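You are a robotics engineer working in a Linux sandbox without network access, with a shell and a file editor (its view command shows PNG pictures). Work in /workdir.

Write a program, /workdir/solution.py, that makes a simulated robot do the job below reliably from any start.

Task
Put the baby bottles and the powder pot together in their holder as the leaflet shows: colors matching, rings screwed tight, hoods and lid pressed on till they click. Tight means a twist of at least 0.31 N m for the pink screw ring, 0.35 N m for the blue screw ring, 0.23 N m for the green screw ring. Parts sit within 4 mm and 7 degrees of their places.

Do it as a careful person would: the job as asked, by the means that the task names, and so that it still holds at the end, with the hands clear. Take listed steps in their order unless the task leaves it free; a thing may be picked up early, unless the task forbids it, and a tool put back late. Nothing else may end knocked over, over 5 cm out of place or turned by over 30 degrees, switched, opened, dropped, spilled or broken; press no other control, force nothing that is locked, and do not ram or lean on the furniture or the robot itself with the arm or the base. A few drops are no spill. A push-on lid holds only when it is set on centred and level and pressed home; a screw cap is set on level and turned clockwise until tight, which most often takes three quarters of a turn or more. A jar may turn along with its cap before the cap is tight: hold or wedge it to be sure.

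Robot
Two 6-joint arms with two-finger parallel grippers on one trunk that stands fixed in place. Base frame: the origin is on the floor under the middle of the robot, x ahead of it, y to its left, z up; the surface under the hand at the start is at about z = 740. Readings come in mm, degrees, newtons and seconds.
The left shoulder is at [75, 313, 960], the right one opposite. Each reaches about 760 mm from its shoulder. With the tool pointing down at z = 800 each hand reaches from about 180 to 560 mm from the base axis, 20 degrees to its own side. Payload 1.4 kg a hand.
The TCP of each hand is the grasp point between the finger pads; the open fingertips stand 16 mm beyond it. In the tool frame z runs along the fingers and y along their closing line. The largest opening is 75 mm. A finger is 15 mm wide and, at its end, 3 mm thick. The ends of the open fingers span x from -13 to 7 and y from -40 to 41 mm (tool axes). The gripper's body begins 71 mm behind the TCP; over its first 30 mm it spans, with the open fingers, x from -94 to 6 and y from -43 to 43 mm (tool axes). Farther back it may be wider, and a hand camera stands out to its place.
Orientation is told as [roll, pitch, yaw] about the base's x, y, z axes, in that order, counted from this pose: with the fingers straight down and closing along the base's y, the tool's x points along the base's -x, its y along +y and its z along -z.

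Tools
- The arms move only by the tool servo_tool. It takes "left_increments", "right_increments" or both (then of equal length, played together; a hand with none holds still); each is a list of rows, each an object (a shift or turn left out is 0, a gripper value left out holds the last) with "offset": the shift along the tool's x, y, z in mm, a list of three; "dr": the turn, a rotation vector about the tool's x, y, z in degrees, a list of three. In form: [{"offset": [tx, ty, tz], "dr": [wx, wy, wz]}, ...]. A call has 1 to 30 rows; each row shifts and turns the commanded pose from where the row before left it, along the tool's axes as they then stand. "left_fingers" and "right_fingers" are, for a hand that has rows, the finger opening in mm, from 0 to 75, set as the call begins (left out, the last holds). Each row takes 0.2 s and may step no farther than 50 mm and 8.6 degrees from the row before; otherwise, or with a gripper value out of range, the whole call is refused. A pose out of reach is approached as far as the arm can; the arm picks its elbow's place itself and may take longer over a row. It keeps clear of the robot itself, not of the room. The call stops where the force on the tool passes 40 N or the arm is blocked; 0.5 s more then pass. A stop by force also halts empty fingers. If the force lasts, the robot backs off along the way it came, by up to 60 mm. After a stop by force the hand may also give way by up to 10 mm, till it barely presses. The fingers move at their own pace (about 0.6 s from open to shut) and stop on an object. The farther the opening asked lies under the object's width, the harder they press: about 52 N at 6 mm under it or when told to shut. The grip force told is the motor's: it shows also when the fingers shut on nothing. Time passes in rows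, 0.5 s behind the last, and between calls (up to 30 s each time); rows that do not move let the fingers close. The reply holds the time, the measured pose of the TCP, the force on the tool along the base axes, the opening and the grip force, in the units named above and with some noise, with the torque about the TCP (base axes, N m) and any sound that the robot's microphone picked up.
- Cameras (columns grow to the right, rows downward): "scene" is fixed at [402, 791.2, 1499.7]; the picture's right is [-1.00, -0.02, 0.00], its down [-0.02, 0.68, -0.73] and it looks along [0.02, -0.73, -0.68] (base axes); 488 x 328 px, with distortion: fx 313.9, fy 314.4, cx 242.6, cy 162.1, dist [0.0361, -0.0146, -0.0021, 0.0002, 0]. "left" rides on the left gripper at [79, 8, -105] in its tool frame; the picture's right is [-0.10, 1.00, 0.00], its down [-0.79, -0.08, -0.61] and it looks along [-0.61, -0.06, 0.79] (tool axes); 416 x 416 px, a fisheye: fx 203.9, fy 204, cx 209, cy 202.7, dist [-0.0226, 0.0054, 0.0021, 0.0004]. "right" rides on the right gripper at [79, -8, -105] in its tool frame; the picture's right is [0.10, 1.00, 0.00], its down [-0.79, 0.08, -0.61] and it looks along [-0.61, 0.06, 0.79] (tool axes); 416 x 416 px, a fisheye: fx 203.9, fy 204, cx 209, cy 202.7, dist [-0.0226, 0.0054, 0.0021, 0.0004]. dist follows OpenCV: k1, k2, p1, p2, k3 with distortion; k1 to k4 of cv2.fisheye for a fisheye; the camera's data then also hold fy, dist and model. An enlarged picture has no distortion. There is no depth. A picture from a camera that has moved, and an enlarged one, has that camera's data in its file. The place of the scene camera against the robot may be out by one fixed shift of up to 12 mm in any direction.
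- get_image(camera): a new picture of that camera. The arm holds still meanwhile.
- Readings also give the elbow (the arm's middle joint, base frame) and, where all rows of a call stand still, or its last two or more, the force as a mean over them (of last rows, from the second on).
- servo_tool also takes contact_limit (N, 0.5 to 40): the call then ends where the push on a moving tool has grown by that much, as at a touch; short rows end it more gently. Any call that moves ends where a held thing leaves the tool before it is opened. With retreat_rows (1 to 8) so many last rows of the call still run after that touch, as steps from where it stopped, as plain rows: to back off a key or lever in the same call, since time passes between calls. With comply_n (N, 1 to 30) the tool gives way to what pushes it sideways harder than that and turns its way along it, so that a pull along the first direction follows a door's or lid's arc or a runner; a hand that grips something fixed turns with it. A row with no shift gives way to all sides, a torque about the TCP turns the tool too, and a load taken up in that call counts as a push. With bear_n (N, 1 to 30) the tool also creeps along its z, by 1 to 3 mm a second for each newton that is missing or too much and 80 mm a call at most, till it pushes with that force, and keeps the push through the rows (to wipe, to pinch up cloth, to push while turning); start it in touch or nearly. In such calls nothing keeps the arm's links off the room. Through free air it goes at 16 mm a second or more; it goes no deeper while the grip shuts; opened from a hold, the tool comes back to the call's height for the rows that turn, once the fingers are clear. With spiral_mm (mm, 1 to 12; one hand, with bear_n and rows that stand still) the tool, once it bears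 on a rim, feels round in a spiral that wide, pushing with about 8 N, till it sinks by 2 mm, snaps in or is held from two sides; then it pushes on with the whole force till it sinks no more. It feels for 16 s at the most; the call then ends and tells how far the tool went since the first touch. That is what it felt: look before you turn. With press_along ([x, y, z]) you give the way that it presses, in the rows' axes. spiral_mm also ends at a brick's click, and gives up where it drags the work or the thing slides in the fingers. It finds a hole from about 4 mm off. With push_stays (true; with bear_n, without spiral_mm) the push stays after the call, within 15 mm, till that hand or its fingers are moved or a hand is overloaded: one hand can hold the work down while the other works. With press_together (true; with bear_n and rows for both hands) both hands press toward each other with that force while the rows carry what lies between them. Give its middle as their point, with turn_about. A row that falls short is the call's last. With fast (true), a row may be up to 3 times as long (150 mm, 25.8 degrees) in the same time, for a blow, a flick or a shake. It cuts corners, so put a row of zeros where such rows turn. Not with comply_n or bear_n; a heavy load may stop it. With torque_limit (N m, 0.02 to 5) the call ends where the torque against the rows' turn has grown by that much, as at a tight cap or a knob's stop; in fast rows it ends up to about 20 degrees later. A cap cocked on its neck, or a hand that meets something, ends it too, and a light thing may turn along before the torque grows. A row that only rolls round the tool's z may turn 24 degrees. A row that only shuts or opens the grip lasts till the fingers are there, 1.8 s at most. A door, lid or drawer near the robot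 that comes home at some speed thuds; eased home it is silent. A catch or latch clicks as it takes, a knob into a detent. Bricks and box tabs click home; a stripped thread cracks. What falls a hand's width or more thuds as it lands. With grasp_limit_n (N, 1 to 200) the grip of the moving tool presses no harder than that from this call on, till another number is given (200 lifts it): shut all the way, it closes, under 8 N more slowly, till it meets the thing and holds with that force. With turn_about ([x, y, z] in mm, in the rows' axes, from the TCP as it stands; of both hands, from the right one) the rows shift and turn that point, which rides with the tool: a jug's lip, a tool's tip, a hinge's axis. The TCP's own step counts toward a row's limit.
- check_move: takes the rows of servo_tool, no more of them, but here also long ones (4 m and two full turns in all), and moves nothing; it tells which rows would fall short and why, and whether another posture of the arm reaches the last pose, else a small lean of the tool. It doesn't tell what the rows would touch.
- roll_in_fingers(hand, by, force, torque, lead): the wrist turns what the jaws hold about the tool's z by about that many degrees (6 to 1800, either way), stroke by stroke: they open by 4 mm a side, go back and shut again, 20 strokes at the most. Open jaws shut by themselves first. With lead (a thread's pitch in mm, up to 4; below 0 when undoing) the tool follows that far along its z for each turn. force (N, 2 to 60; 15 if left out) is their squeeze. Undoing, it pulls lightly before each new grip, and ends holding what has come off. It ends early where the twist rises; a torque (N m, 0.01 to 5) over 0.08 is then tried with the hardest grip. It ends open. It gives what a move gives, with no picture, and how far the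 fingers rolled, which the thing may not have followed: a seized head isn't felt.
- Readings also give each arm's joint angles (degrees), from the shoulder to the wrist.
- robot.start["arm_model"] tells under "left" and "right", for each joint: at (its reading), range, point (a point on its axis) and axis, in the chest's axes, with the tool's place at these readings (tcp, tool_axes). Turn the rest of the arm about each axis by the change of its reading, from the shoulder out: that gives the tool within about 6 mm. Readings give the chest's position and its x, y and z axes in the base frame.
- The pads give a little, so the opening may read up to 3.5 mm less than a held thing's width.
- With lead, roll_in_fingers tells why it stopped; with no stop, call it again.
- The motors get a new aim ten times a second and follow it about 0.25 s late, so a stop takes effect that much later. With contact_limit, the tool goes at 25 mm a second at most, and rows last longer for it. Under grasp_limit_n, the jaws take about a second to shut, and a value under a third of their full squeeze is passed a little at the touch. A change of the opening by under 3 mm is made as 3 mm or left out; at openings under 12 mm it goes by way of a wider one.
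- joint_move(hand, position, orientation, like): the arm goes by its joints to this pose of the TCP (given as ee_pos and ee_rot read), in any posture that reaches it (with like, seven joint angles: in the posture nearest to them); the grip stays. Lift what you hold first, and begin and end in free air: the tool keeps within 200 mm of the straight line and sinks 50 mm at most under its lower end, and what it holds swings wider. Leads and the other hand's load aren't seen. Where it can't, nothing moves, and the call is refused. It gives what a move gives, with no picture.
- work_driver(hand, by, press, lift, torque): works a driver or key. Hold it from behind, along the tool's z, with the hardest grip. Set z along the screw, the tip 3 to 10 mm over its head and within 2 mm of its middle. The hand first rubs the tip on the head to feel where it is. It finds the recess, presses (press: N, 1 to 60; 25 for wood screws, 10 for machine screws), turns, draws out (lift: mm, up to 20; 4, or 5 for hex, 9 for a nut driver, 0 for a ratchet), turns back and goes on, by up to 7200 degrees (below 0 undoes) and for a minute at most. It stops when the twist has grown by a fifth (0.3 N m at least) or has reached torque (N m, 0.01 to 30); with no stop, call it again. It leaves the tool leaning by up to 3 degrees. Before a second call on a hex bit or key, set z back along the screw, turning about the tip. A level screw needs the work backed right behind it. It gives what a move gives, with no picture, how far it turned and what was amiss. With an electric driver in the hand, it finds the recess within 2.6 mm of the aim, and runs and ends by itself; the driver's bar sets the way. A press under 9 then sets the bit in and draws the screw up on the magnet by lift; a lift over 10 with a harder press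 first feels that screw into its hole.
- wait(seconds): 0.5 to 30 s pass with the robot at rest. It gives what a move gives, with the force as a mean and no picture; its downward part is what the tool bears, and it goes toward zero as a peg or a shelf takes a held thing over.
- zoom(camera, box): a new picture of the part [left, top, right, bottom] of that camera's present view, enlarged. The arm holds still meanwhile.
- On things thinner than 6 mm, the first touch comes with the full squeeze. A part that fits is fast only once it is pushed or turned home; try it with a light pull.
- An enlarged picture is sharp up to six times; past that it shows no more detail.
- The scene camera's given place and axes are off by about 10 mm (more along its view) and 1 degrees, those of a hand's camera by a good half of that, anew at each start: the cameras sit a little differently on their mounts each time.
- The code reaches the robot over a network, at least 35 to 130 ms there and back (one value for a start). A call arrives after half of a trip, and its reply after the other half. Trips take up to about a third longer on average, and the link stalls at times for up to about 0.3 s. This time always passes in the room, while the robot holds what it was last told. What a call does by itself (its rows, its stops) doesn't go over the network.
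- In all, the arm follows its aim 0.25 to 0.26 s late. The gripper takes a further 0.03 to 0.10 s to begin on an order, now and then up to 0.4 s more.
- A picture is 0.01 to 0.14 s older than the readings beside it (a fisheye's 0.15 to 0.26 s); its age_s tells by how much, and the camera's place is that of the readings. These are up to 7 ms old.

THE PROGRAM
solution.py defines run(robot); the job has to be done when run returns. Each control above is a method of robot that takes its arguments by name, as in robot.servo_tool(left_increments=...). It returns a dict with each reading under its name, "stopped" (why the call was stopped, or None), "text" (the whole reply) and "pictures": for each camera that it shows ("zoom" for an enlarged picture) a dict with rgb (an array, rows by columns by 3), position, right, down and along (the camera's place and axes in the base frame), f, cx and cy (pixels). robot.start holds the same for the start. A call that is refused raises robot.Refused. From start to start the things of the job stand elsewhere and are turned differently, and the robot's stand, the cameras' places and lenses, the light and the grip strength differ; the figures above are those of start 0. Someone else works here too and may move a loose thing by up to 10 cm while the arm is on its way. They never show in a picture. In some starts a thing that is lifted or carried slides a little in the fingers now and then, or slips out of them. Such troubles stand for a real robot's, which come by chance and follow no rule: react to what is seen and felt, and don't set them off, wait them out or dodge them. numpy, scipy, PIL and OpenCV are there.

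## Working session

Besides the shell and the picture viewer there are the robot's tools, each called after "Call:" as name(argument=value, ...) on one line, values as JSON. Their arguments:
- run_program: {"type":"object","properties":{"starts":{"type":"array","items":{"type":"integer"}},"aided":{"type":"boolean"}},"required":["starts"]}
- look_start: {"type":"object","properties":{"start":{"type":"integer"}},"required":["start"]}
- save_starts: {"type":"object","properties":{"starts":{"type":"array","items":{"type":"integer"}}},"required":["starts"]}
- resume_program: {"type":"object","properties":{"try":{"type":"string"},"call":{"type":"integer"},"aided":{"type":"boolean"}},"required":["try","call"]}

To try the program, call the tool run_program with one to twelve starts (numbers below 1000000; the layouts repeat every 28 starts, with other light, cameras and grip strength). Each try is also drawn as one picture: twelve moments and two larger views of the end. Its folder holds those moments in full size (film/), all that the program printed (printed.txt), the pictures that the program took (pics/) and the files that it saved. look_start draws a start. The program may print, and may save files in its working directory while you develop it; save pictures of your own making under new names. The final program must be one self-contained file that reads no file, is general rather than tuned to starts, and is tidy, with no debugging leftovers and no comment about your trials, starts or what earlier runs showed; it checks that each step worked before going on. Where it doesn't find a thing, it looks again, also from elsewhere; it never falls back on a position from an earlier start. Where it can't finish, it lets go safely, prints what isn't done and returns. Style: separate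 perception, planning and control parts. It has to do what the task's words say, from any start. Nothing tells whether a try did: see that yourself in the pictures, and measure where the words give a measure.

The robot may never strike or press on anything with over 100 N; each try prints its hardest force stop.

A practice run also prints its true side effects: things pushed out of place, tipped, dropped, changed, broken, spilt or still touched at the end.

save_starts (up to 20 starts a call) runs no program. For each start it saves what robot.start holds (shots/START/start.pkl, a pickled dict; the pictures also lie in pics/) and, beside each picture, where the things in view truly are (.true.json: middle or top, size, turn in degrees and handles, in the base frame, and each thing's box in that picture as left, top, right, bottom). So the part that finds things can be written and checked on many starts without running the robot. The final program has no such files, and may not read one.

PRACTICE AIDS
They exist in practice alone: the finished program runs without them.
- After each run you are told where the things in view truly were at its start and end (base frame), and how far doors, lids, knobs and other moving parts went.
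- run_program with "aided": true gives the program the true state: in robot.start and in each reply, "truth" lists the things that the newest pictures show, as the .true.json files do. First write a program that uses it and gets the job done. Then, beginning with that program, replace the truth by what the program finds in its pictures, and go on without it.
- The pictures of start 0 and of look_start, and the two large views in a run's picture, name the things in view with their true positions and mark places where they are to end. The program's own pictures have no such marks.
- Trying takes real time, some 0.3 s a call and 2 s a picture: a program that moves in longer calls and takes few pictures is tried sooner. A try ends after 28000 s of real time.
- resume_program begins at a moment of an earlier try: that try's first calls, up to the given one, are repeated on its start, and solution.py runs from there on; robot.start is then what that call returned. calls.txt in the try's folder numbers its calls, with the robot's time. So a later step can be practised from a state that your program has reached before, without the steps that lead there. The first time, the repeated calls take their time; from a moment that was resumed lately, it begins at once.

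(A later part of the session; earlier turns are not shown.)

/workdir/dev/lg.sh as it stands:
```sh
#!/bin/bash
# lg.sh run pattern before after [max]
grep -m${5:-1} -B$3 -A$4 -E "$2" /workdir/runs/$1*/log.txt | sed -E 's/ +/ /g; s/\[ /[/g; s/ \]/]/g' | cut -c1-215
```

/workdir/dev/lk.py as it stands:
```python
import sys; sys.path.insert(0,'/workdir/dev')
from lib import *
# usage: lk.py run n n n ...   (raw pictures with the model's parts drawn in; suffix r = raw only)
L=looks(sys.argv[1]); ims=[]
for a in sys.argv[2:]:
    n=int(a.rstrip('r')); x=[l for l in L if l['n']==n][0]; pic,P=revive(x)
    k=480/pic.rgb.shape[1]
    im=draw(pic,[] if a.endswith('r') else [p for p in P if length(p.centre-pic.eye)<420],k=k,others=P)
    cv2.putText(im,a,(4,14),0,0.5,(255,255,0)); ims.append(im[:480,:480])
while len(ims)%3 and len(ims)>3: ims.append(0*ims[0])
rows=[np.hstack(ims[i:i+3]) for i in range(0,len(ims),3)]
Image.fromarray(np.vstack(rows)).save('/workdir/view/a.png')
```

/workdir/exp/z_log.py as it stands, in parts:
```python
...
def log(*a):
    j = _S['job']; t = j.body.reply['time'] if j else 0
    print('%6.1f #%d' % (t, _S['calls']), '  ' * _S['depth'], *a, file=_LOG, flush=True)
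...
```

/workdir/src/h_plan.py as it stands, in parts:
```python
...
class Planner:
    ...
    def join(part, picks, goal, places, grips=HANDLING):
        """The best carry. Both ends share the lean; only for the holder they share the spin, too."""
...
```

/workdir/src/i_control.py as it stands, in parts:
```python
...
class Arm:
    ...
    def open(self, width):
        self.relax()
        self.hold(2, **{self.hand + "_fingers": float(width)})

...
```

```bash
cd /workdir && for r in 015 016 017; do echo == $r; cat runs/${r}_*/printed.txt | sed -E 's/ +/ /g; s/z \[[^]]*\]//; s/None//g' | cut -c1-130 | tail -28; done; sed -n '/^def run/,$p' runs/018*/solution.py | head -16 | cut -c1-250; head -30 runs/018*/printed.txt | sed -E 's/ +/ /g; s/z \[[^]]*\]//; s/None//g' | cut -c1-130
```

```text
== 015
turn t=121.3 [ 389.1 -162.4 870.3]  F [-1.0, -1.8, 7.2] M [-0.01, 0.11, 0.08] w 50.6 34.3  
 ring [389.0, -164.0, 867.0] 45.0 2 bottle -166.0 2 rel 149.0 holder [392.0, -203.0, 757.0] -89.0
turn t=122.7 [ 389.4 -162.4 869.9]  F [-0.4, -0.2, 10.4] M [-0.02, 0.15, 0.08] w 50.6 34.7  
 ring [388.0, -164.0, 866.0] 0.0 2 bottle -167.0 2 rel 193.0 holder [392.0, -203.0, 757.0] -89.0
turn t=124.1 [ 391.6 -162.5 868.7]  F [-1.6, -1.0, 7.2] M [-0.08, 0.12, 0.09] w 50.6 34.8  
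 ring [390.0, -164.0, 865.0] -46.0 1 bottle -167.0 1 rel 239.0 holder [392.0, -203.0, 757.0] -89.0
turn t=125.5 [ 391.6 -161.7 867.6]  F [0.6, -2.0, 13.5] M [-0.28, 0.28, 0.13] w 50.6 34.7  
 ring [390.0, -164.0, 865.0] -92.0 1 bottle -168.0 1 rel 284.0 holder [392.0, -203.0, 757.0] -89.0
 resync [-0.09 -0.13 -0.13 0.31 0.05 -0.14] 126.4
grip t=135.6 [ 391.5 -163.6 871.3]  F [1.13, 0.69, 0.1] M [-0.02, 0.02, -0.04] w 50.9 35.1  
turn t=137.6 [ 390.1 -160.9 870.9]  F [-1.9, -1.6, 6.7] M [0.0, 0.19, 0.03] w 50.9 35.6  
 ring [389.0, -164.0, 865.0] -136.0 2 bottle 165.0 2 rel 301.0 holder [392.0, -203.0, 757.0] -89.0
turn t=139.0 [ 391. -161.4 870.3]  F [-2.9, -1.6, 8.2] M [-0.01, 0.15, 0.05] w 50.6 35.7  
 ring [388.0, -164.0, 865.0] 178.0 2 bottle 164.0 2 rel 346.0 holder [392.0, -203.0, 757.0] -89.0
turn t=140.4 [ 393.2 -161.4 869.3]  F [2.5, -1.7, 11.1] M [-0.07, 0.16, 0.1] w 50.6 35.7  
 ring [390.0, -164.0, 864.0] 132.0 1 bottle 163.0 1 rel 31.0 holder [392.0, -203.0, 757.0] -89.0
turn t=141.8 [ 393. -163.4 868.5]  F [0.9, -1.8, 12.0] M [-0.26, 0.37, 0.07] w 50.6 36.0  
 ring [390.0, -164.0, 863.0] 86.0 1 bottle 163.0 1 rel 77.0 holder [392.0, -203.0, 757.0] -89.0
 resync [-0.01 -0.1 -0.12 0.29 0.11 -0.1 ] 142.7
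grip t=151.8 [ 392.5 -163.8 870.9]  F [0.88, 0.36, -0.09] M [-0.03, 0.01, 0.02] w 50.9 35.9  
turn t=153.7 [ 389.9 -161.9 870.1]  F [-3.3, -1.1, 6.3] M [-0.01, 0.23, 0.07] w 50.9 35.7  
 ring [389.0, -164.0, 863.0] 42.0 2 bottle 132.0 2 rel 90.0 holder [392.0, -203.0, 757.0] -89.0
turn t=155.1 [ 390.5 -161.8 869.8]  F [-0.2, -1.2, 9.2] M [-0.09, 0.17, 0.09] w 50.9 35.4  
 ring [388.0, -164.0, 863.0] -4.0 2 bottle 131.0 2 rel 135.0 holder [392.0, -203.0, 757.0] -89.0
turn t=156.5 [ 392.1 -162.1 868.7]  F [1.6, -0.3, 11.9] M [-0.18, 0.25, 0.09] w 50.9 35.4  
 ring [389.0, -164.0, 862.0] -50.0 1 bottle 130.0 1 rel 180.0 holder [392.0, -203.0, 757.0] -89.0
turn t=157.9 [ 392.6 -162.9 867.7]  F [0.2, -1.4, 11.7] M [-0.24, 0.26, 0.07] w 50.9 35.3  
 ring [390.0, -164.0, 862.0] -96.0 1 bottle 130.0 1 rel 226.0 holder [392.0, -203.0, 757.0] -89.0
== 016
 ring [387.0, -164.0, 861.0] 174.0 3 bottle 128.0 3 rel 314.0 holder [392.0, -203.0, 757.0] -89.0
turn t=178.3 [ 390.7 -162.4 866.1]  F [1.2, -0.1, 24.8] M [-0.18, 0.48, 0.04] w 51.2 58.8  
 ring [389.0, -164.0, 861.0] 151.0 2 bottle 128.0 2 rel 337.0 holder [392.0, -203.0, 757.0] -89.0
turn t=179.9 [ 391.2 -162.2 865.3]  F [-0.7, -2.2, 24.5] M [-0.35, 0.45, 0.1] w 51.2 58.6  
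 ring [389.0, -165.0, 860.0] 128.0 1 bottle 127.0 1 rel 359.0 holder [392.0, -203.0, 757.0] -89.0
turn t=181.3 [ 391.9 -162.8 865.3]  F [0.1, -3.2, 26.5] M [-0.67, 0.6, 0.12] w 51.2 59.1  
 ring [390.0, -165.0, 860.0] 106.0 1 bottle 121.0 1 rel 15.0 holder [392.0, -203.0, 757.0] -89.0
turn t=182.7 [ 392.9 -162.6 864.8]  F [-0.5, -3.5, 25.8] M [-0.72, 0.63, 0.13] w 51.2 58.7  
 ring [390.0, -165.0, 860.0] 83.0 1 bottle 100.0 1 rel 17.0 holder [392.0, -203.0, 757.0] -89.0
 resync [-0.16 -0.48 -0. 0.43 -0.12 -0.13] 183.6
grip t=193.1 [ 392.4 -163.3 868.2]  F [1.3, 0.34, 0.16] M [0.0, 0.02, 0.0] w 51.2 58.6  
press t=195.7 [ 392.3 -165.3 865.6]  F [-0.69, 1.25, 15.41] M [-0.18, 0.62, 0.0] w 51.2 58.9  
turn t=197.0 [ 390.9 -165. 865.6]  F [-4.7, -0.1, 24.2] M [0.06, 0.89, 0.17] w 51.2 58.6  
 ring [389.0, -165.0, 860.0] 63.0 2 bottle 80.0 2 rel 17.0 holder [392.0, -203.0, 757.0] -89.0
turn t=198.4 [ 389.6 -163.3 865.8]  F [-2.5, 0.0, 21.3] M [-0.1, 0.55, 0.13] w 51.2 58.8  
 ring [388.0, -165.0, 860.0] 40.0 2 bottle 58.0 2 rel 18.0 holder [392.0, -203.0, 757.0] -89.0
turn t=199.8 [ 388. -163.6 866.1]  F [-0.7, 0.4, 28.4] M [-0.04, 0.63, 0.12] w 51.2 59.4  
 ring [386.0, -165.0, 861.0] 17.0 3 bottle 35.0 3 rel 18.0 holder [392.0, -203.0, 757.0] -89.0
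turn t=201.3 [ 388.7 -163.4 865.9]  F [-0.5, -0.7, 21.2] M [-0.16, 0.37, 0.11] w 51.2 59.5  
 ring [387.0, -165.0, 861.0] -6.0 3 bottle 12.0 3 rel 18.0 holder [392.0, -203.0, 757.0] -89.0
turn t=202.7 [ 391.5 -162.7 865.3]  F [0.3, -1.6, 26.8] M [-0.19, 0.55, 0.17] w 51.2 58.7  
 ring [390.0, -165.0, 860.0] -29.0 1 bottle -11.0 1 rel 18.0 holder [392.0, -203.0, 757.0] -89.0
turn t=204.1 [ 393.5 -162.2 864.7]  F [0.8, -1.4, 28.2] M [-0.55, 0.47, 0.18] w 51.2 58.3  
 ring [392.0, -165.0, 860.0] -53.0 0 bottle -34.0 0 rel 19.0 holder [392.0, -203.0, 757.0] -89.0
turn t=205.5 [ 394. -162.5 864.9]  F [-0.7, -3.0, 27.7] M [-0.85, 0.47, 0.12] w 51.2 59.1  
 ring [392.0, -165.0, 860.0] -75.0 1 bottle -57.0 1 rel 18.0 holder [392.0, -203.0, 757.0] -89.0
turn t=206.9 [ 392.9 -162.6 864.8]  F [-1.0, -2.8, 22.7] M [-0.71, 0.54, 0.19] w 51.2 59.0  
 ring [391.0, -165.0, 860.0] -99.0 2 bottle -80.0 1 rel 19.0 holder [392.0, -203.0, 757.0] -89.0
== 017
 resync [-0.28 -0.33 -0.17 0.53 -0.07 -0.2 ] 208.9
grip t=216.4 [ 391.4 -164.8 867.3]  F [0.46, 0.2, -0.03] M [-0.01, 0.0, -0.01] w 51.5 59.2  
press t=218.2 [ 391.7 -164.7 865.4]  F [1.58, 1.01, 7.69] M [0.07, 0.17, -0.02] w 51.5 58.5  
wedge t=219.7 [ 390.3 -177.6 866.3]  F [0.5, 1.1, 11.9] M [-0.11, 0.2, 0.03] w 51.5 59.2  
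 ring [390.0, -175.0, 862.0] -99.0 7 bottle -81.0 7 rel 18.0 holder [392.0, -203.0, 757.0] -89.0
turn t=221.1 [ 389.2 -178.4 866.5]  F [-1.8, -0.1, 10.8] M [-0.07, 0.13, 0.11] w 51.5 58.6  
 ring [390.0, -176.0, 862.0] -113.0 8 bottle -95.0 8 rel 18.0 holder [392.0, -203.0, 757.0] -89.0
turn t=222.7 [ 389.6 -178.1 866.7]  F [-0.6, -1.6, 12.1] M [-0.11, 0.12, 0.09] w 51.5 59.7  
 ring [390.0, -177.0, 862.0] -130.0 8 bottle -112.0 8 rel 18.0 holder [392.0, -203.0, 757.0] -89.0
turn t=224.2 [ 388.9 -176.9 866.5]  F [-3.0, -1.8, 12.1] M [-0.27, 0.01, 0.09] w 51.5 59.2  
 ring [390.0, -176.0, 862.0] -145.0 8 bottle -128.0 8 rel 17.0 holder [392.0, -203.0, 757.0] -89.0
turn t=225.6 [ 389.6 -176.6 866.6]  F [-0.9, -1.7, 12.4] M [-0.2, 0.07, 0.11] w 51.5 58.9  
 ring [390.0, -177.0, 862.0] -161.0 8 bottle -144.0 8 rel 17.0 holder [392.0, -203.0, 757.0] -89.0
 resync [ 0.01 0. -0.02 0.06 -0.06 0. ] 228.2
 resync [-0.08 -0.03 0.02 -0.18 -0.08 0.01] 230.9
grip t=236.5 [ 392.3 -164.1 867.7]  F [0.78, 0.37, -0.01] M [0.0, 0.01, -0.01] w 50.6 59.1  
press t=238.2 [ 392.5 -164.5 866.1]  F [1.35, 1.34, 8.88] M [-0.1, 0.37, -0.01] w 50.6 58.4  
wedge t=239.8 [ 391.1 -185.2 866.9]  F [-3.1, 1.2, 16.0] M [-0.34, 0.09, 0.17] w 50.6 58.9  
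 ring [390.0, -184.0, 862.0] -160.0 12 bottle -143.0 12 rel 17.0 holder [392.0, -203.0, 757.0] -89.0
turn t=241.2 [ 392.5 -184.9 867.3]  F [-1.9, -1.1, 13.9] M [-0.36, 0.18, 0.63] w 50.6 59.5  
 ring [392.0, -184.0, 862.0] -171.0 12 bottle -146.0 12 rel 25.0 holder [393.0, -204.0, 757.0] -89.0
turn t=242.6 [ 398. -183. 867.3]  F [-0.6, -1.0, 14.7] M [-0.27, 0.14, 0.2] w 50.6 58.5  
 ring [398.0, -182.0, 862.0] 172.0 11 bottle -161.0 11 rel 27.0 holder [395.0, -204.0, 757.0] -90.0
turn t=244.1 [ 399.9 -184. 867.2]  F [-0.9, -3.0, 24.9] M [-0.23, 0.23, 0.64] w 50.6 59.0  
 ring [400.0, -183.0, 862.0] 158.0 12 bottle -174.0 12 rel 28.0 holder [397.0, -204.0, 757.0] -91.0
turn t=245.5 [ 405.9 -183.6 867.1]  F [-0.8, 0.8, 13.3] M [-0.93, 0.08, 0.69] w 50.6 59.3  
 ring [406.0, -183.0, 862.0] 145.0 12 bottle 175.0 12 rel 30.0 holder [400.0, -204.0, 757.0] -94.0
 resync [ 0.12 -0.05 -0.03 0.06 0. -0.03] 247.6
def run(robot):
    e=Exp(robot,20); h='right'; a=e.b.arms[h]
    e.resync(h); e.line(h,shifted(a.tool,70*Z))
    ring=Part('ring','blue',pose([404,-163,849.3])); ring.pose=e.look(h,ring,'ring on',2,(5,5,3)); e.truth('blue screw')
    W=ring.pose[:3,3].copy()
    r=e.part('hood','blue'); r.pose=pose(flat(e.at('blue bottle hood'))+740*Z)
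    T=e.down(h,r.pose[:3,3]+37*Z); e.go(h,shifted(T,180*Z),right_fingers=72); e.line(h,shifted(T,60*Z)); r.pose=e.look(h,r,'hood')
    T=e.down(h,flat(r.pose[:3,3])+779*Z); e.line(h,T,15); e.show(h,'at hood')
    e.fingers(h,0,6,grasp_limit_n=50); e.show(h,'shut'); G=inverse(a.tool)@r.pose
    e.line(h,shifted(T,180*Z)); r.pose=a.tool@G; r.pose=e.look(h,r,'hood held',4,(2,2,2)); G=inverse(a.tool)@r.pose; print(G); e.truth('blue bottle hood')
    P=e.down(h,W+(13.3+G[2,3])*Z); e.go(h,shifted(P,55*Z)); e.line(h,shifted(P,20*Z),10); e.pic(h,'hood near',[110,60,310,260])
    e.line(h,shifted(P,9*Z),5); e.show(h,'hood down'); print(apply(a.tool@G,[0,0,0])); e.truth('blue screw','blue bottle hood')
    for f in (5,10,15,20,25,30):
        r=e.hold(h,8,bear_n=f); e.show(h,'bear%d'%f); print([k for k in e.b.reply if not k.startswith(('left_','right_','chest'))]); e.truth('blue screw','blue bottle hood')
        if 'sound' in e.b.reply['text']: print(e.b.reply['text'][-200:])
    e.pic(h,'hood down',[110,60,310,260])
gauge [-3.84 -2.39 0. ]
 resync [-0.06 -0.05 0.01 -0.06 -0.12 -0.08] 252.1
 look ring on q 0.82 [ 403. -162.5 869.3] [-0.01 -0. 1. ] moved [-1. 0.5 5. ]
 * blue screw ring [404.0, -163.0, 860.0] yaw 142.0 tilt 0
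 look hood q 0.40 [266.5 14.3 771.8] [-0. -0. 1.] moved [0.5 2.3 1.8]
at hood t=260.2 [272.9 29.1 800.3]  F [-1.4, -2.7, 10.2] M [0.84, -0.14, 0.08] w 71.4 0.0  
shut t=263.8 [274.2 37.1 797.5]  F [-1.7, -0.72, 9.12] M [0.59, -0.46, 0.06] w 0.0 29.4  
 look hood held q 0.06 [252.6 -12.8 930.3] [0.04 0.12 0.99] moved [-3.5 -2.3 -3.4]
[[-0.53 -0.84 -0.11 33.11]
 [-0.85 0.53 0.03 -5.52]
 [ 0.03 0.12 -0.99 56.35]
 [ 0. 0. 0. 1. ]]
 * blue bottle hood [252.0, 5.0, 762.0] yaw -110.0 tilt 0
hood down t=271.9 [ 402.8 -162.4 932.3]  F [1.2, 0.6, 0.7] M [-0.03, 0.04, -0.01] w 0.0 29.5  
[ 373.84 -180.14 876.23]
 * blue screw ring [404.0, -163.0, 860.0] yaw 142.0 tilt 0
 * blue bottle hood [252.0, 5.0, 762.0] yaw -110.0 tilt 0
bear5 t=274.1 [ 403.8 -161.8 915.8]  F [1.9, 0.98, 1.57] M [-0.01, -0.01, -0.02] w 0.0 29.5  
['stopped', 'text', 'time', "right joints allow a turn about the tool's z of", 'truth', 'pictures']
 * blue screw ring [404.0, -163.0, 860.0] yaw 143.0 tilt 0
 * blue bottle hood [252.0, 5.0, 762.0] yaw -110.0 tilt 0
bear10 t=276.3 [ 403.3 -161.9 912.1]  F [2.61, 1.09, 8.03] M [-0.07, 0.0, -0.02] w 0.0 29.9  
['stopped', 'text', 'time', "right joints allow a turn about the tool's z of", 'truth', 'pictures']
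 * blue screw ring [404.0, -163.0, 860.0] yaw 143.0 tilt 0
 * blue bottle hood [252.0, 5.0, 762.0] yaw -110.0 tilt 0
bear15 t=278.6 [ 403. -162. 911.1]  F [1.77, 0.89, 11.97] M [-0.02, 0.03, -0.01] w 0.0 29.7  
['stopped', 'text', 'time', "right joints allow a turn about the tool's z of", 'truth', 'pictures']
 * blue screw ring [404.0, -163.0, 859.0] yaw 143.0 tilt 0
 * blue bottle hood [252.0, 5.0, 762.0] yaw -110.0 tilt 0
bear20 t=280.8 [ 403.3 -162. 909.8]  F [1.17, 0.5, 17.23] M [-0.03, 0.09, 0.02] w 0.0 29.4  
```

```bash
cd /workdir && grep -n "SHORT" runs/035_start*/log.txt | sed -E 's/ +/ /g; s/\[ /[/g; s/ \]/]/g; s/array//g' | cut -c1-200; echo; dev/lg.sh 035_start2/ "SHORT" 7 3 4
```

```text
runs/035_start2/log.txt:119: 259.8 #168 SHORT {'left': ([-0.1, -1.4, 4.2, -2.6, -0.1, 0.])} {'left': ([40.6, 64.5, 27.7, 78.3, 98.2, 42.7])}
runs/035_start2/log.txt:177: 404.3 #255 SHORT {'right': ([-0.2, -1.4, -0.6, 3.1, 0. , 0.2])} {'right': ([66. , 14.3, 130.7, -15.3, 124. , 19.2])}
runs/035_start2/log.txt:192: 419.2 #269 SHORT {'right': ([-0.2, -2.1, -1.8, 6.2, -0.2, 0.])} {'right': ([66.1, 13.8, 129.3, -11.8, 123.9, 19.3])}
runs/035_start2/log.txt:215: 476.9 #292 SHORT {'right': ([-0. , -2.2, -0.4, 3.1, -0.1, 0.])} {'right': ([66.7, 14.3, 130. , -16.5, 127. , 20.3])}
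runs/035_start3/log.txt:509: 940.9 #547 SHORT {'left': ([-0.1, -0.2, -0.6, -3.7, 1.4, 0.1])} {'left': ([34.1, 16.4, 109.5, 41.6, 94.9, 28.4])}
runs/035_start3/log.txt:619:1073.8 #644 SHORT {'left': ([0.1, 2. , -3.3, 2. , 0.1, 0.1])} {'left': ([65.5, 66.4, 20.1, 81.9, 92.7, 5.2])}
runs/035_start3/log.txt:624:1080.5 #647 SHORT {'left': ([0.7, -4.2, -2.7, 5. , -0.9, 0.9])} {'left': ([44.2, 62.3, 47.9, 55.9, 88.6, -15.7])}
runs/035_start3/log.txt:638:1160.7 #697 SHORT {'left': ([0.2, 1.3, -3.5, 1.6, -0.1, 0.2])} {'left': ([58.1, 60.5, 30.6, 74.4, 91. , 3.1])}
runs/035_start3/log.txt:643:1167.4 #700 SHORT {'left': ([0.1, -4. , -2.5, 6.4, 0.2, 0.1])} {'left': ([20.3, 44.5, 82.6, 40.8, 85.5, -34.4])}
runs/035_start3/log.txt:689:1270.4 #767 SHORT {'left': ([-0.2, -4.5, -2.6, 4.5, -0.2, -0.1])} {'left': ([42.7, 59.4, 51.3, 60.2, 101.4, 77.3])}
runs/035_start8/log.txt:371: 612.6 #374 SHORT {'right': ([0.6, -0.2, -0. , 3.9, -1.5, -0.1])} {'right': ([41.3, 37.2, 79.2, 55. , 97.6, 49.5])}
runs/035_start8/log.txt:508: 911.0 #557 SHORT {'left': ([0.4, -5.6, -3.1, -6.2, 0.1, -1.])} {'left': ([48. , 33.2, 103. , 29. , 89.4, 44.4])}
grep: /workdir/runs/035_start2/*/log.txt: No such file or directory
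```

View /workdir/runs/035_start3/film.png

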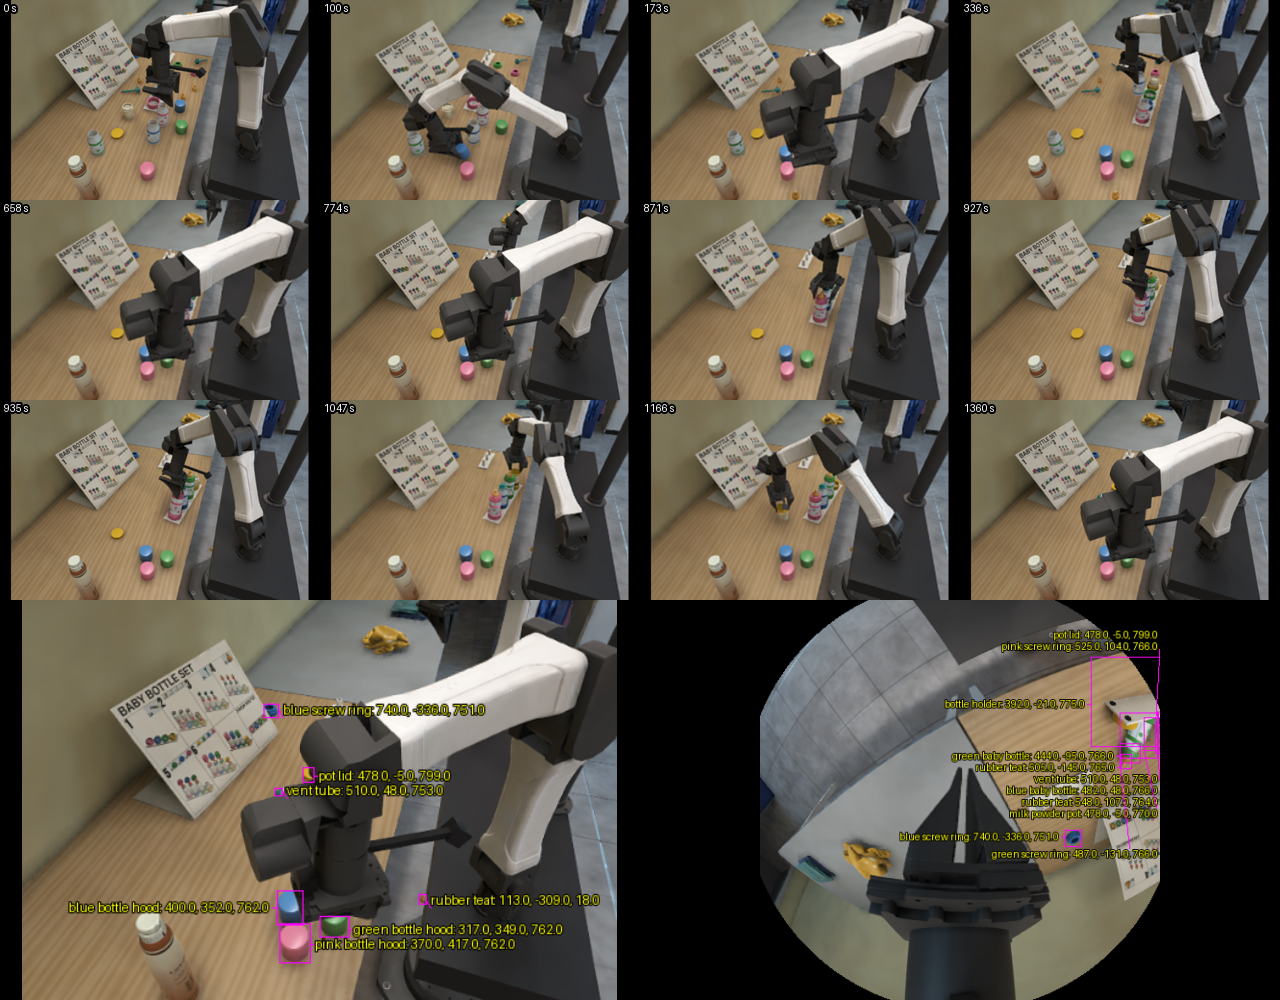

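```bash
cd /workdir && cat > dev/lg.sh <<'E'
#!/bin/bash
# lg.sh run pattern before after [max]
f=/workdir/runs/$1/log.txt; [ -f $f ] || f=$(ls /workdir/runs/$1*/log.txt | head -1)
grep -m${5:-1} -B$3 -A$4 -E "$2" $f | sed -E 's/ +/ /g; s/\[ /[/g; s/ \]/]/g; s/array//g; s/grasp_limit_n/g/; s/(left|right)_fingers=0//; s/ M \[[^]]*\]//; s/\.0\b//g' | cut -c1-${W:-200}
E
dev/lg.sh 035_start3 "out of reach" 6 1; echo; dev/lg.sh 035_start3 "does not sit right" 24 1; echo; grep -n "lid" runs/035_start3/log.txt | head -3 | cut -c1-100
```

```text
 234.3 #132 relay R green well@[307. -40. 768.]/0
 240.6 #137 . r 4 bear_n=4 T[306.8 -41.3 768.4] yaw 0 lean 2 F [0.16, -2.21, 0.57] w 63.6 
 244.2 #140 === step, cpu 75
 244.2 #140 take L Carry(left cream pot@[551.8 177. 790.]/0 lean 7 -> seat [306. -121. 798.] lean 7 cost 1.1)
 255.7 #145 ~ review pic45 moved ['yellow lid [11. 4. 6.]', 'cream pot [10. -1. 6.]'] gone ['pink bottle']
 255.7 #146 ~ judge pic46 Sight 0.72 cream pot@[561.2 176.5 797.8]/0 d[-0.7 0.8 1.5] [milk powder pot [557, 170, 770] yaw 99 tilt 0 z[740, 801]]
 255.7 #146 MISHAP it is out of reach
 255.7 #146 let_go

 592 #358 ~ fit_tilted pic113 amber teat@[311.7 38. 874.6]/3 d[4.8 -0.9 -4.8] score 0.40 [rubber teat [305, 38, 894] yaw 22 tilt 1 z[875, 912]]
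 592 #358 ~ fit_tilted pic113 amber teat@[309.2 39.5 876.8]/1 d[2.4 0.6 -2.6] score 0.60 [rubber teat [305, 38, 894] yaw 22 tilt 1 z[875, 912]]
 592 #358 ~ fit_tilted pic113 amber teat@[312.2 38.2 875.2]/6 d[5.3 -0.7 -4.2] score 0.39 [rubber teat [305, 38, 894] yaw 22 tilt 1 z[875, 912]]
 592 #358 ~ fit_tilted pic113 amber teat@[309.5 39.5 876.5]/1 d[2.6 0.6 -2.9] score 0.60 [rubber teat [305, 38, 894] yaw 22 tilt 1 z[875, 912]]
 592 #358 ~ fit_tilted pic113 amber teat@[319.7 40.1 870.5]/12 d[10.1 1. -11.7] score 0.32 [rubber teat [305, 38, 894] yaw 22 tilt 1 z[875, 912]]
 592 #358 ~ fit_tilted pic113 amber teat@[305.8 38.8 881.4]/15 d[-3.8 -0.4 -0.8] score 0.52 [rubber teat [305, 38, 894] yaw 22 tilt 1 z[875, 912]]
 592 #358 ~ fit_tilted pic113 amber teat@[287.9 39.2 886.7]/22 d[-15.8 0.7 9.5] score 0.22 [rubber teat [305, 38, 894] yaw 22 tilt 1 z[875, 912]]
 592 #358 ~ fit_tilted pic113 amber teat@[309. 39.5 877.]/1 d[5.3 1. -0.2] score 0.61 [rubber teat [305, 38, 894] yaw 22 tilt 1 z[875, 912]]
 592 #358 ~ fit_tilted pic113 amber teat@[317. 42.3 871.1]/10 d[5.1 2.9 -15.] score 0.32 [rubber teat [305, 38, 894] yaw 22 tilt 1 z[875, 912]]
 592 #358 ~ fit_tilted pic113 amber teat@[302.7 38.3 883.3]/28 d[-9.2 -1.1 -2.8] score 0.45 [rubber teat [305, 38, 894] yaw 22 tilt 1 z[875, 912]]
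 592 #358 ~ fit_tilted pic113 amber teat@[297.2 39.6 882.2]/20 d[-2.3 1.5 6.6] score 0.32 [rubber teat [305, 38, 894] yaw 22 tilt 1 z[875, 912]]
 592 #358 ~ fit_tilted pic113 amber teat@[309.7 39.7 876.]/1 d[10.3 1.6 0.4] score 0.58 [rubber teat [305, 38, 894] yaw 22 tilt 1 z[875, 912]]
 592 #358 look_at_held -> None inside [-2.8 1.4 36.8] axis [-40. -0. -92.]
 592 #358 lower_on -> True 
 592 #358 lowered [3.2 0.7 1.2]
 593.8 #359 . r 2 right_fingers=44 T[291.3 35.4 899.3] yaw 6 lean 25 F [0.57, -0.13, 1.25] w 44 thud, thud 
 595.4 #360 inspect R amber teat@[307. 37.4 873.]/0 [306.2 38.8 865.]
 595.4 #361 ~ fit_tilted pic114 amber teat@[304.4 39.8 873.3]/7 d[-1.8 1. 0.3] score 0.00 [vent tube [313, 40, 825] yaw -75 tilt 0 z[775, 875]]
 595.4 #361 ~ fit_tilted pic114 amber teat@[307.1 35.6 876.1]/24 d[0.9 -0.2 -2.4] score 0.00 [vent tube [313, 40, 825] yaw -75 tilt 0 z[775, 875]]
 595.4 #361 ~ fit_tilted pic114 amber teat@[310.1 38.3 875.8]/28 d[1.2 1. -2.6] score 0.00 [vent tube [313, 40, 825] yaw -75 tilt 0 z[775, 875]]
 595.4 #361 ~ fit_tilted pic114 amber teat@[309. 40.7 877.8]/23 d[0.2 0.4 -0.7] score 0.00 [vent tube [313, 40, 825] yaw -75 tilt 0 z[775, 875]]
 595.4 #361 ~ fit_tilted pic114 amber teat@[306.8 43. 877.7]/19 d[0.5 1.2 -0.7] score 0.00 [vent tube [313, 40, 825] yaw -75 tilt 0 z[775, 875]]
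 595.4 #361 ~ fit_tilted pic114 amber teat@[301.7 40.5 880.2]/22 d[-1.9 0.2 1.8] score 0.00 [vent tube [313, 40, 825] yaw -75 tilt 0 z[775, 875]]
 595.4 #361 ~ fit_tilted pic114 amber teat@[301.8 36.9 879.7]/22 d[-1.9 -0.4 1.3] score 0.00 [vent tube [313, 40, 825] yaw -75 tilt 0 z[775, 875]]
 595.4 #361 MISHAP it does not sit right
 595.4 #361 MISHAP it does not sit right

81: 255.7 #145    ~ review pic45 moved ['yellow lid [11.  4.  6.]', 'cream pot [10. -1.  6.]'] gone 
114: 298.0 #173    ~ review pic53 moved ['yellow lid [-10.  -4.  -6.]'] gone ['blue bottle']
163: 353.2 #214    ~ review pic65 moved ['yellow lid [12.  4.  7.]', 'green bottle [13.  4.  6.]'] g
```

```bash
cd /workdir && cat > dev/lg.sh <<'E'
#!/bin/bash
# lg.sh run pattern before after [max]; only the best of several fits of one picture is shown
f=/workdir/runs/$1/log.txt; [ -f $f ] || f=$(ls /workdir/runs/$1*/log.txt | head -1)
python3 - "$f" <<'P' | grep -m${5:-1} -B$3 -A$4 -E "$2" | cut -c1-${W:-200}
import sys,re
L=[re.sub(r' M \[[^]]*\]|(left|right)_fingers=0|\.0\b|array','',re.sub(r' +',' ',l).replace('[ ','[').replace(' ]',']')).replace('grasp_limit_n','g').replace('fit_tilted','ft').strip() for l in open(sys.argv[1])]
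out=[]
for l in L:
    m=re.search(r'~ ft (pic\d+).*score (\S+)',l)
    if m and out:
        p=re.search(r'~ ft (pic\d+).*score (\S+)',out[-1])
        if p and p[1]==m[1]:
            if float(m[2])>float(p[2]): out[-1]=l
            out[-1]=out[-1].rstrip('+')+'+'
            continue
    out.append(l)
try: print('\n'.join(out))
except BrokenPipeError: pass
P
E
dev/lg.sh 035_start3 "does not sit right" 24 0 2>/dev/null;  OMP_NUM_THREADS=1 python3 dev/lk.py 035_start3 110 111 112 113 45 46
```

```text
560.4 #339 take R Carry(right amber teat@[604.1 -87.2 753.5]/0 lean 30 -> seat [308. 38. 873.] lean 30 cost 3.8)
569.8 #343 ~ judge pic109 Sight 0.90 amber teat@[599.9 -86.3 752.2]/0 d[2.3 0.7 -1.5] [rubber teat [605, -86, 758] yaw 21 tilt 0 z[740, 776]]
574.8 #346 centre [1.1 3.9 0.1] -> [0.8 0.4 -0.3] 2
578.3 #347 . r 6 g=10  T[593.5 -86.7 767.6] yaw 0 lean 29 F [-1.49, -0.67, 0.06] w 20.2
579.9 #348 take -> True
579.9 #348 seat R blue well@[307.6 37.8 768.]/0
579.9 #348 sight_seat R blue well@[307.6 37.8 768.]/0
583.1 #350 look_at_held R
583.1 #351 ~ ft pic111 amber teat@[376.3 38.3 907.8]/3 d[17.4 1.9 -8.9] score 0.63 [rubber teat [368, 38, 924] yaw 17 tilt 0 z[906, 942]]+
583.1 #351 look_at_held -> None inside [-1.7 1.1 33.3] axis [-41. -1. -91.]
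583.1 #352 ~ fit_parts pic112 ['bottle', 'vent'] Fit q0.69 s0.81 d[-0.8 1.4 2.6]
583.1 #352 ~ overlap vent 0.87
583.1 #352 sight_seat -> (T[291.1 36.3 897.2] yaw 6 lean 24, [306.2 38.8 867.6])
583.1 #352 lower_on R T[291.1 36.3 897.2] yaw 6 lean 24 [306.2 38.8 867.6]
590.2 #356 centre [-0.1 2.5 -13.6] -> [-0.6 0. -14.1] 2
592 #357 . r 5 contact_limit=16 T[291.7 36.3 901.] yaw 5 lean 25 F [0.4, 0, 1.1] w 20
592 #357 look_at_held R
592 #358 ~ ft pic113 amber teat@[309. 39.5 877.]/1 d[5.3 1. -0.2] score 0.61 [rubber teat [305, 38, 894] yaw 22 tilt 1 z[875, 912]]+
592 #358 look_at_held -> None inside [-2.8 1.4 36.8] axis [-40. -0. -92.]
592 #358 lower_on -> True
592 #358 lowered [3.2 0.7 1.2]
593.8 #359 . r 2 right_fingers=44 T[291.3 35.4 899.3] yaw 6 lean 25 F [0.57, -0.13, 1.25] w 44 thud, thud
595.4 #360 inspect R amber teat@[307. 37.4 873.]/0 [306.2 38.8 865.]
595.4 #361 ~ ft pic114 amber teat@[304.4 39.8 873.3]/7 d[-1.8 1. 0.3] score 0.00 [vent tube [313, 40, 825] yaw -75 tilt 0 z[775, 875]]+
595.4 #361 MISHAP it does not sit right
```

View /workdir/view/a.png

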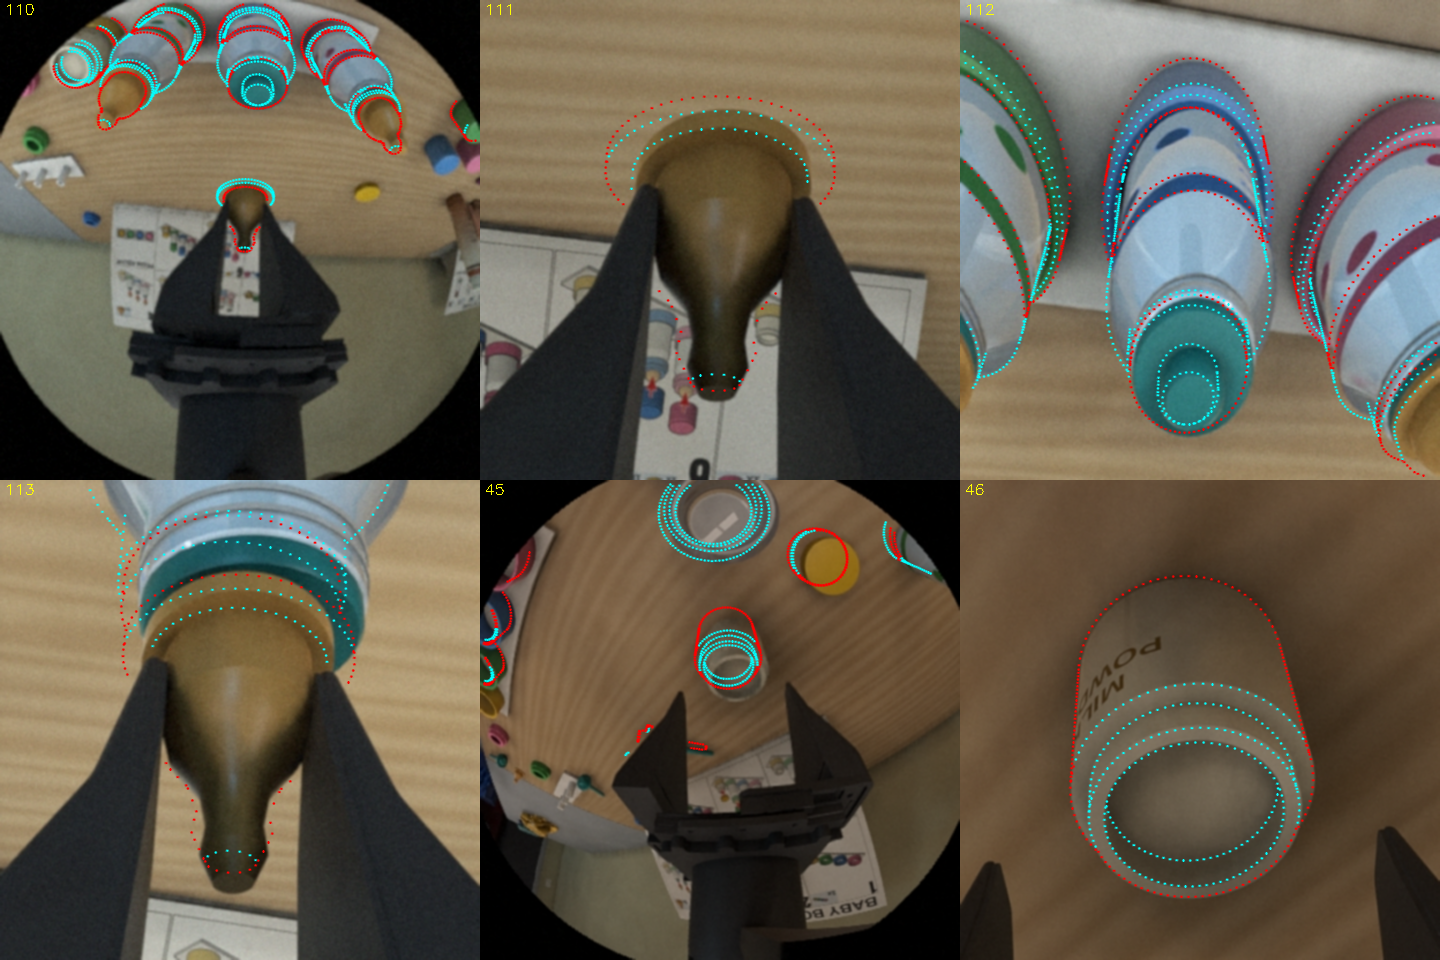

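```bash
cd /workdir && grep -h " g=10\|grasp_limit_n=10" runs/035*/log.txt | awk '{for(i=1;i<=NF;i++) if($i=="w") printf "%s ",$(i+1)}'; echo; W=170 dev/lg.sh 035_start3 "inspect L yellow lid" 16 3 2>/dev/null; echo; W=170 dev/lg.sh 035_start20 "MISHAP it does not sit" 18 0 2>/dev/null; echo;  W=170 dev/lg.sh 035_start8 "MISHAP it does not sit" 11 0 2>/dev/null
```

```text
20.7 20.9 20.9 22.1 22.1 21.4 20.4 20.2 20.8 20.0 20.2 21.5 21.7 21.3 
962.9 #562 look_at_held L
962.9 #563 ~ ft pic155 yellow lid@[260.3 -103.8 882.2]/1 d[-0.4 -1.4 -0.2] score 0.93 [rubber teat [324, -48, 883] yaw 25 tilt 0 z[865, 901]]
962.9 #563 look_at_held -> None inside [0.1 0.1 20.1] axis [-7. 1. -100.]
962.9 #564 ~ fit_parts pic156 ['pot'] Fit q0.73 s0.88 d[-1.7 -0.7 6.7]
962.9 #564 ~ overlap pot 0.73
962.9 #564 sight_seat -> (T[304.7 -127.8 826.8] yaw -115 lean 4, [304.3 -129. 806.7])
962.9 #564 lower_on L T[304.7 -127.8 826.8] yaw -115 lean 4 [304.3 -129. 806.7]
969.5 #568 centre [2. -0.2 -10.6] -> [0.8 -0.3 -13.8] 2
971.1 #569 . l 5 contact_limit=16 T[303.8 -128.7 828.6] yaw -115 lean 4 F [0.8, -2.3, 0.4] w 51.2
972.9 #570 . l 6 bear_n=5 T[304.2 -129.6 827.6] yaw -115 lean 4 F [1.24, -3.18, 3.67] w 51.2
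972.9 #570 lower_on -> True
972.9 #570 lowered [-0.4 -2. 0.9]
972.9 #570 press L 1
975.3 #571 . l 9 bear_n=16 T[304.4 -130.1 825.7] yaw -115 lean 4 F [0.57, -1.76, 10.31] w 51.2
977.7 #572 . l 9 bear_n=24 T[304.4 -130.3 822.8] yaw -115 lean 4 F [-1.12, 0.49, 17.04] w 51.2 snap
977.7 #572 press -> True
981.7 #575 inspect L yellow lid@[305.9 -128.3 806.]/0 [304.3 -129. 800.]
981.7 #576 ~ ft pic157 yellow lid@[301.7 -128.1 814.]/2 d[-2.6 0.9 8.] score 0.93 [milk powder pot [310, -128, 778] yaw 75 tilt 0 z[748, 809]]
981.7 #576 MISHAP it does not sit right
981.7 #576 MISHAP it does not sit right

1048.7 #613 look_at_held -> None inside [1.6 -1.2 30.] axis [-5. 2. -100.]
1048.7 #614 ~ fit_parts pic147 ['bottle', 'vent', 'teat', 'ring'] Fit q0.38 s0.85 d[-6.3 -2.9 3.4]
1048.7 #614 ~ overlap ring 0.75
1048.7 #614 sight_seat -> (T[335.1 -175.8 896.1] yaw 59 lean 3, [335.7 -176.1 866.])
1048.7 #614 lower_on R T[335.1 -175.8 896.1] yaw 59 lean 3 [335.7 -176.1 866.]
1054.5 #617 centre [1.9 1. -11.3] -> [-0.1 0. -11.4] 1
1055.8 #618 . r 3 contact_limit=16 T[334.4 -175.5 899.6] yaw 59 lean 3 F [-0.5, -0.2, 0.5] w 49.9
1057.5 #619 . r 6 bear_n=5 T[339.4 -173. 896.9] yaw 59 lean 4 F [0.32, 0.38, 3.78] w 49.9
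1057.5 #619 lower_on -> True
1057.5 #619 lowered [5. 3.1 0.9]
1057.5 #619 press R 1
1059.9 #620 . r 9 bear_n=16 T[341.6 -171.6 894.2] yaw 59 lean 5 F [-0.2, 1.01, 13.74] w 49.9
1062.2 #621 . r 9 bear_n=24 T[341.5 -171.8 893.] yaw 60 lean 6 F [-1.81, 0.69, 21.4] w 49.9
1064.6 #622 . r 9 bear_n=30 T[340.9 -171.9 889.6] yaw 59 lean 6 F [-3.49, 0.55, 27.24] w 49.9
1067 #623 . r 9 bear_n=30 T[341.1 -171.9 888.9] yaw 59 lean 6 F [-4.03, 0.34, 29.13] w 49.9
1067 #623 press -> False
1070.5 #626 inspect R blue hood@[342. -173.1 892.6]/0 [335.7 -176.1 862.6]
1070.5 #627 ~ ft pic148 blue hood@[342.7 -170.9 896.6]/2 d[7. 5.2 4.] score 0.59 [blue bottle hood [346, -170, 886] yaw -115 tilt 0 z[864, 909]]
1070.5 #627 MISHAP it does not sit right

184.4 #112 look_at_held -> None inside [19.1 -0.7 78.4] axis [-25. 1. -97.]
184.4 #113 ~ fit_parts pic42 ['well'] Fit q0.78 s0.67 d[1.8 -0.8 4.8]
184.4 #113 sight_seat -> (T[401.9 -87.3 833.5] yaw -29 lean 15, [403. -87.9 752.8])
184.4 #113 lower_on L T[401.9 -87.3 833.5] yaw -29 lean 15 [403. -87.9 752.8]
190.8 #117 centre [2.1 0.1 -26.9] -> [0.4 -0.9 -29.7] 2
192.9 #118 . l 7 contact_limit=16 T[401.9 -86.7 835.9] yaw -29 lean 15 F [3.6, -0.9, 0.7] w 51.5
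194.7 #119 . l 6 bear_n=5 T[401.4 -87.3 835.4] yaw -29 lean 15 F [2.5, -2.63, 2.82] w 51.5
194.7 #119 lower_on -> True
194.7 #119 lowered [-0.4 -0.4 1.9]
198.3 #122 inspect L blue bottle@[401.2 -87.1 828.]/0 [403. -87.9 748.]
198.3 #123 ~ ft pic43 blue bottle@[401.9 -88.4 836.4]/2 d[-1.1 -0.5 8.4] score 0.65 [blue baby bottle [408, -88, 804] yaw 163 tilt 0 z[748, 860]]
198.3 #123 MISHAP it does not sit right
```

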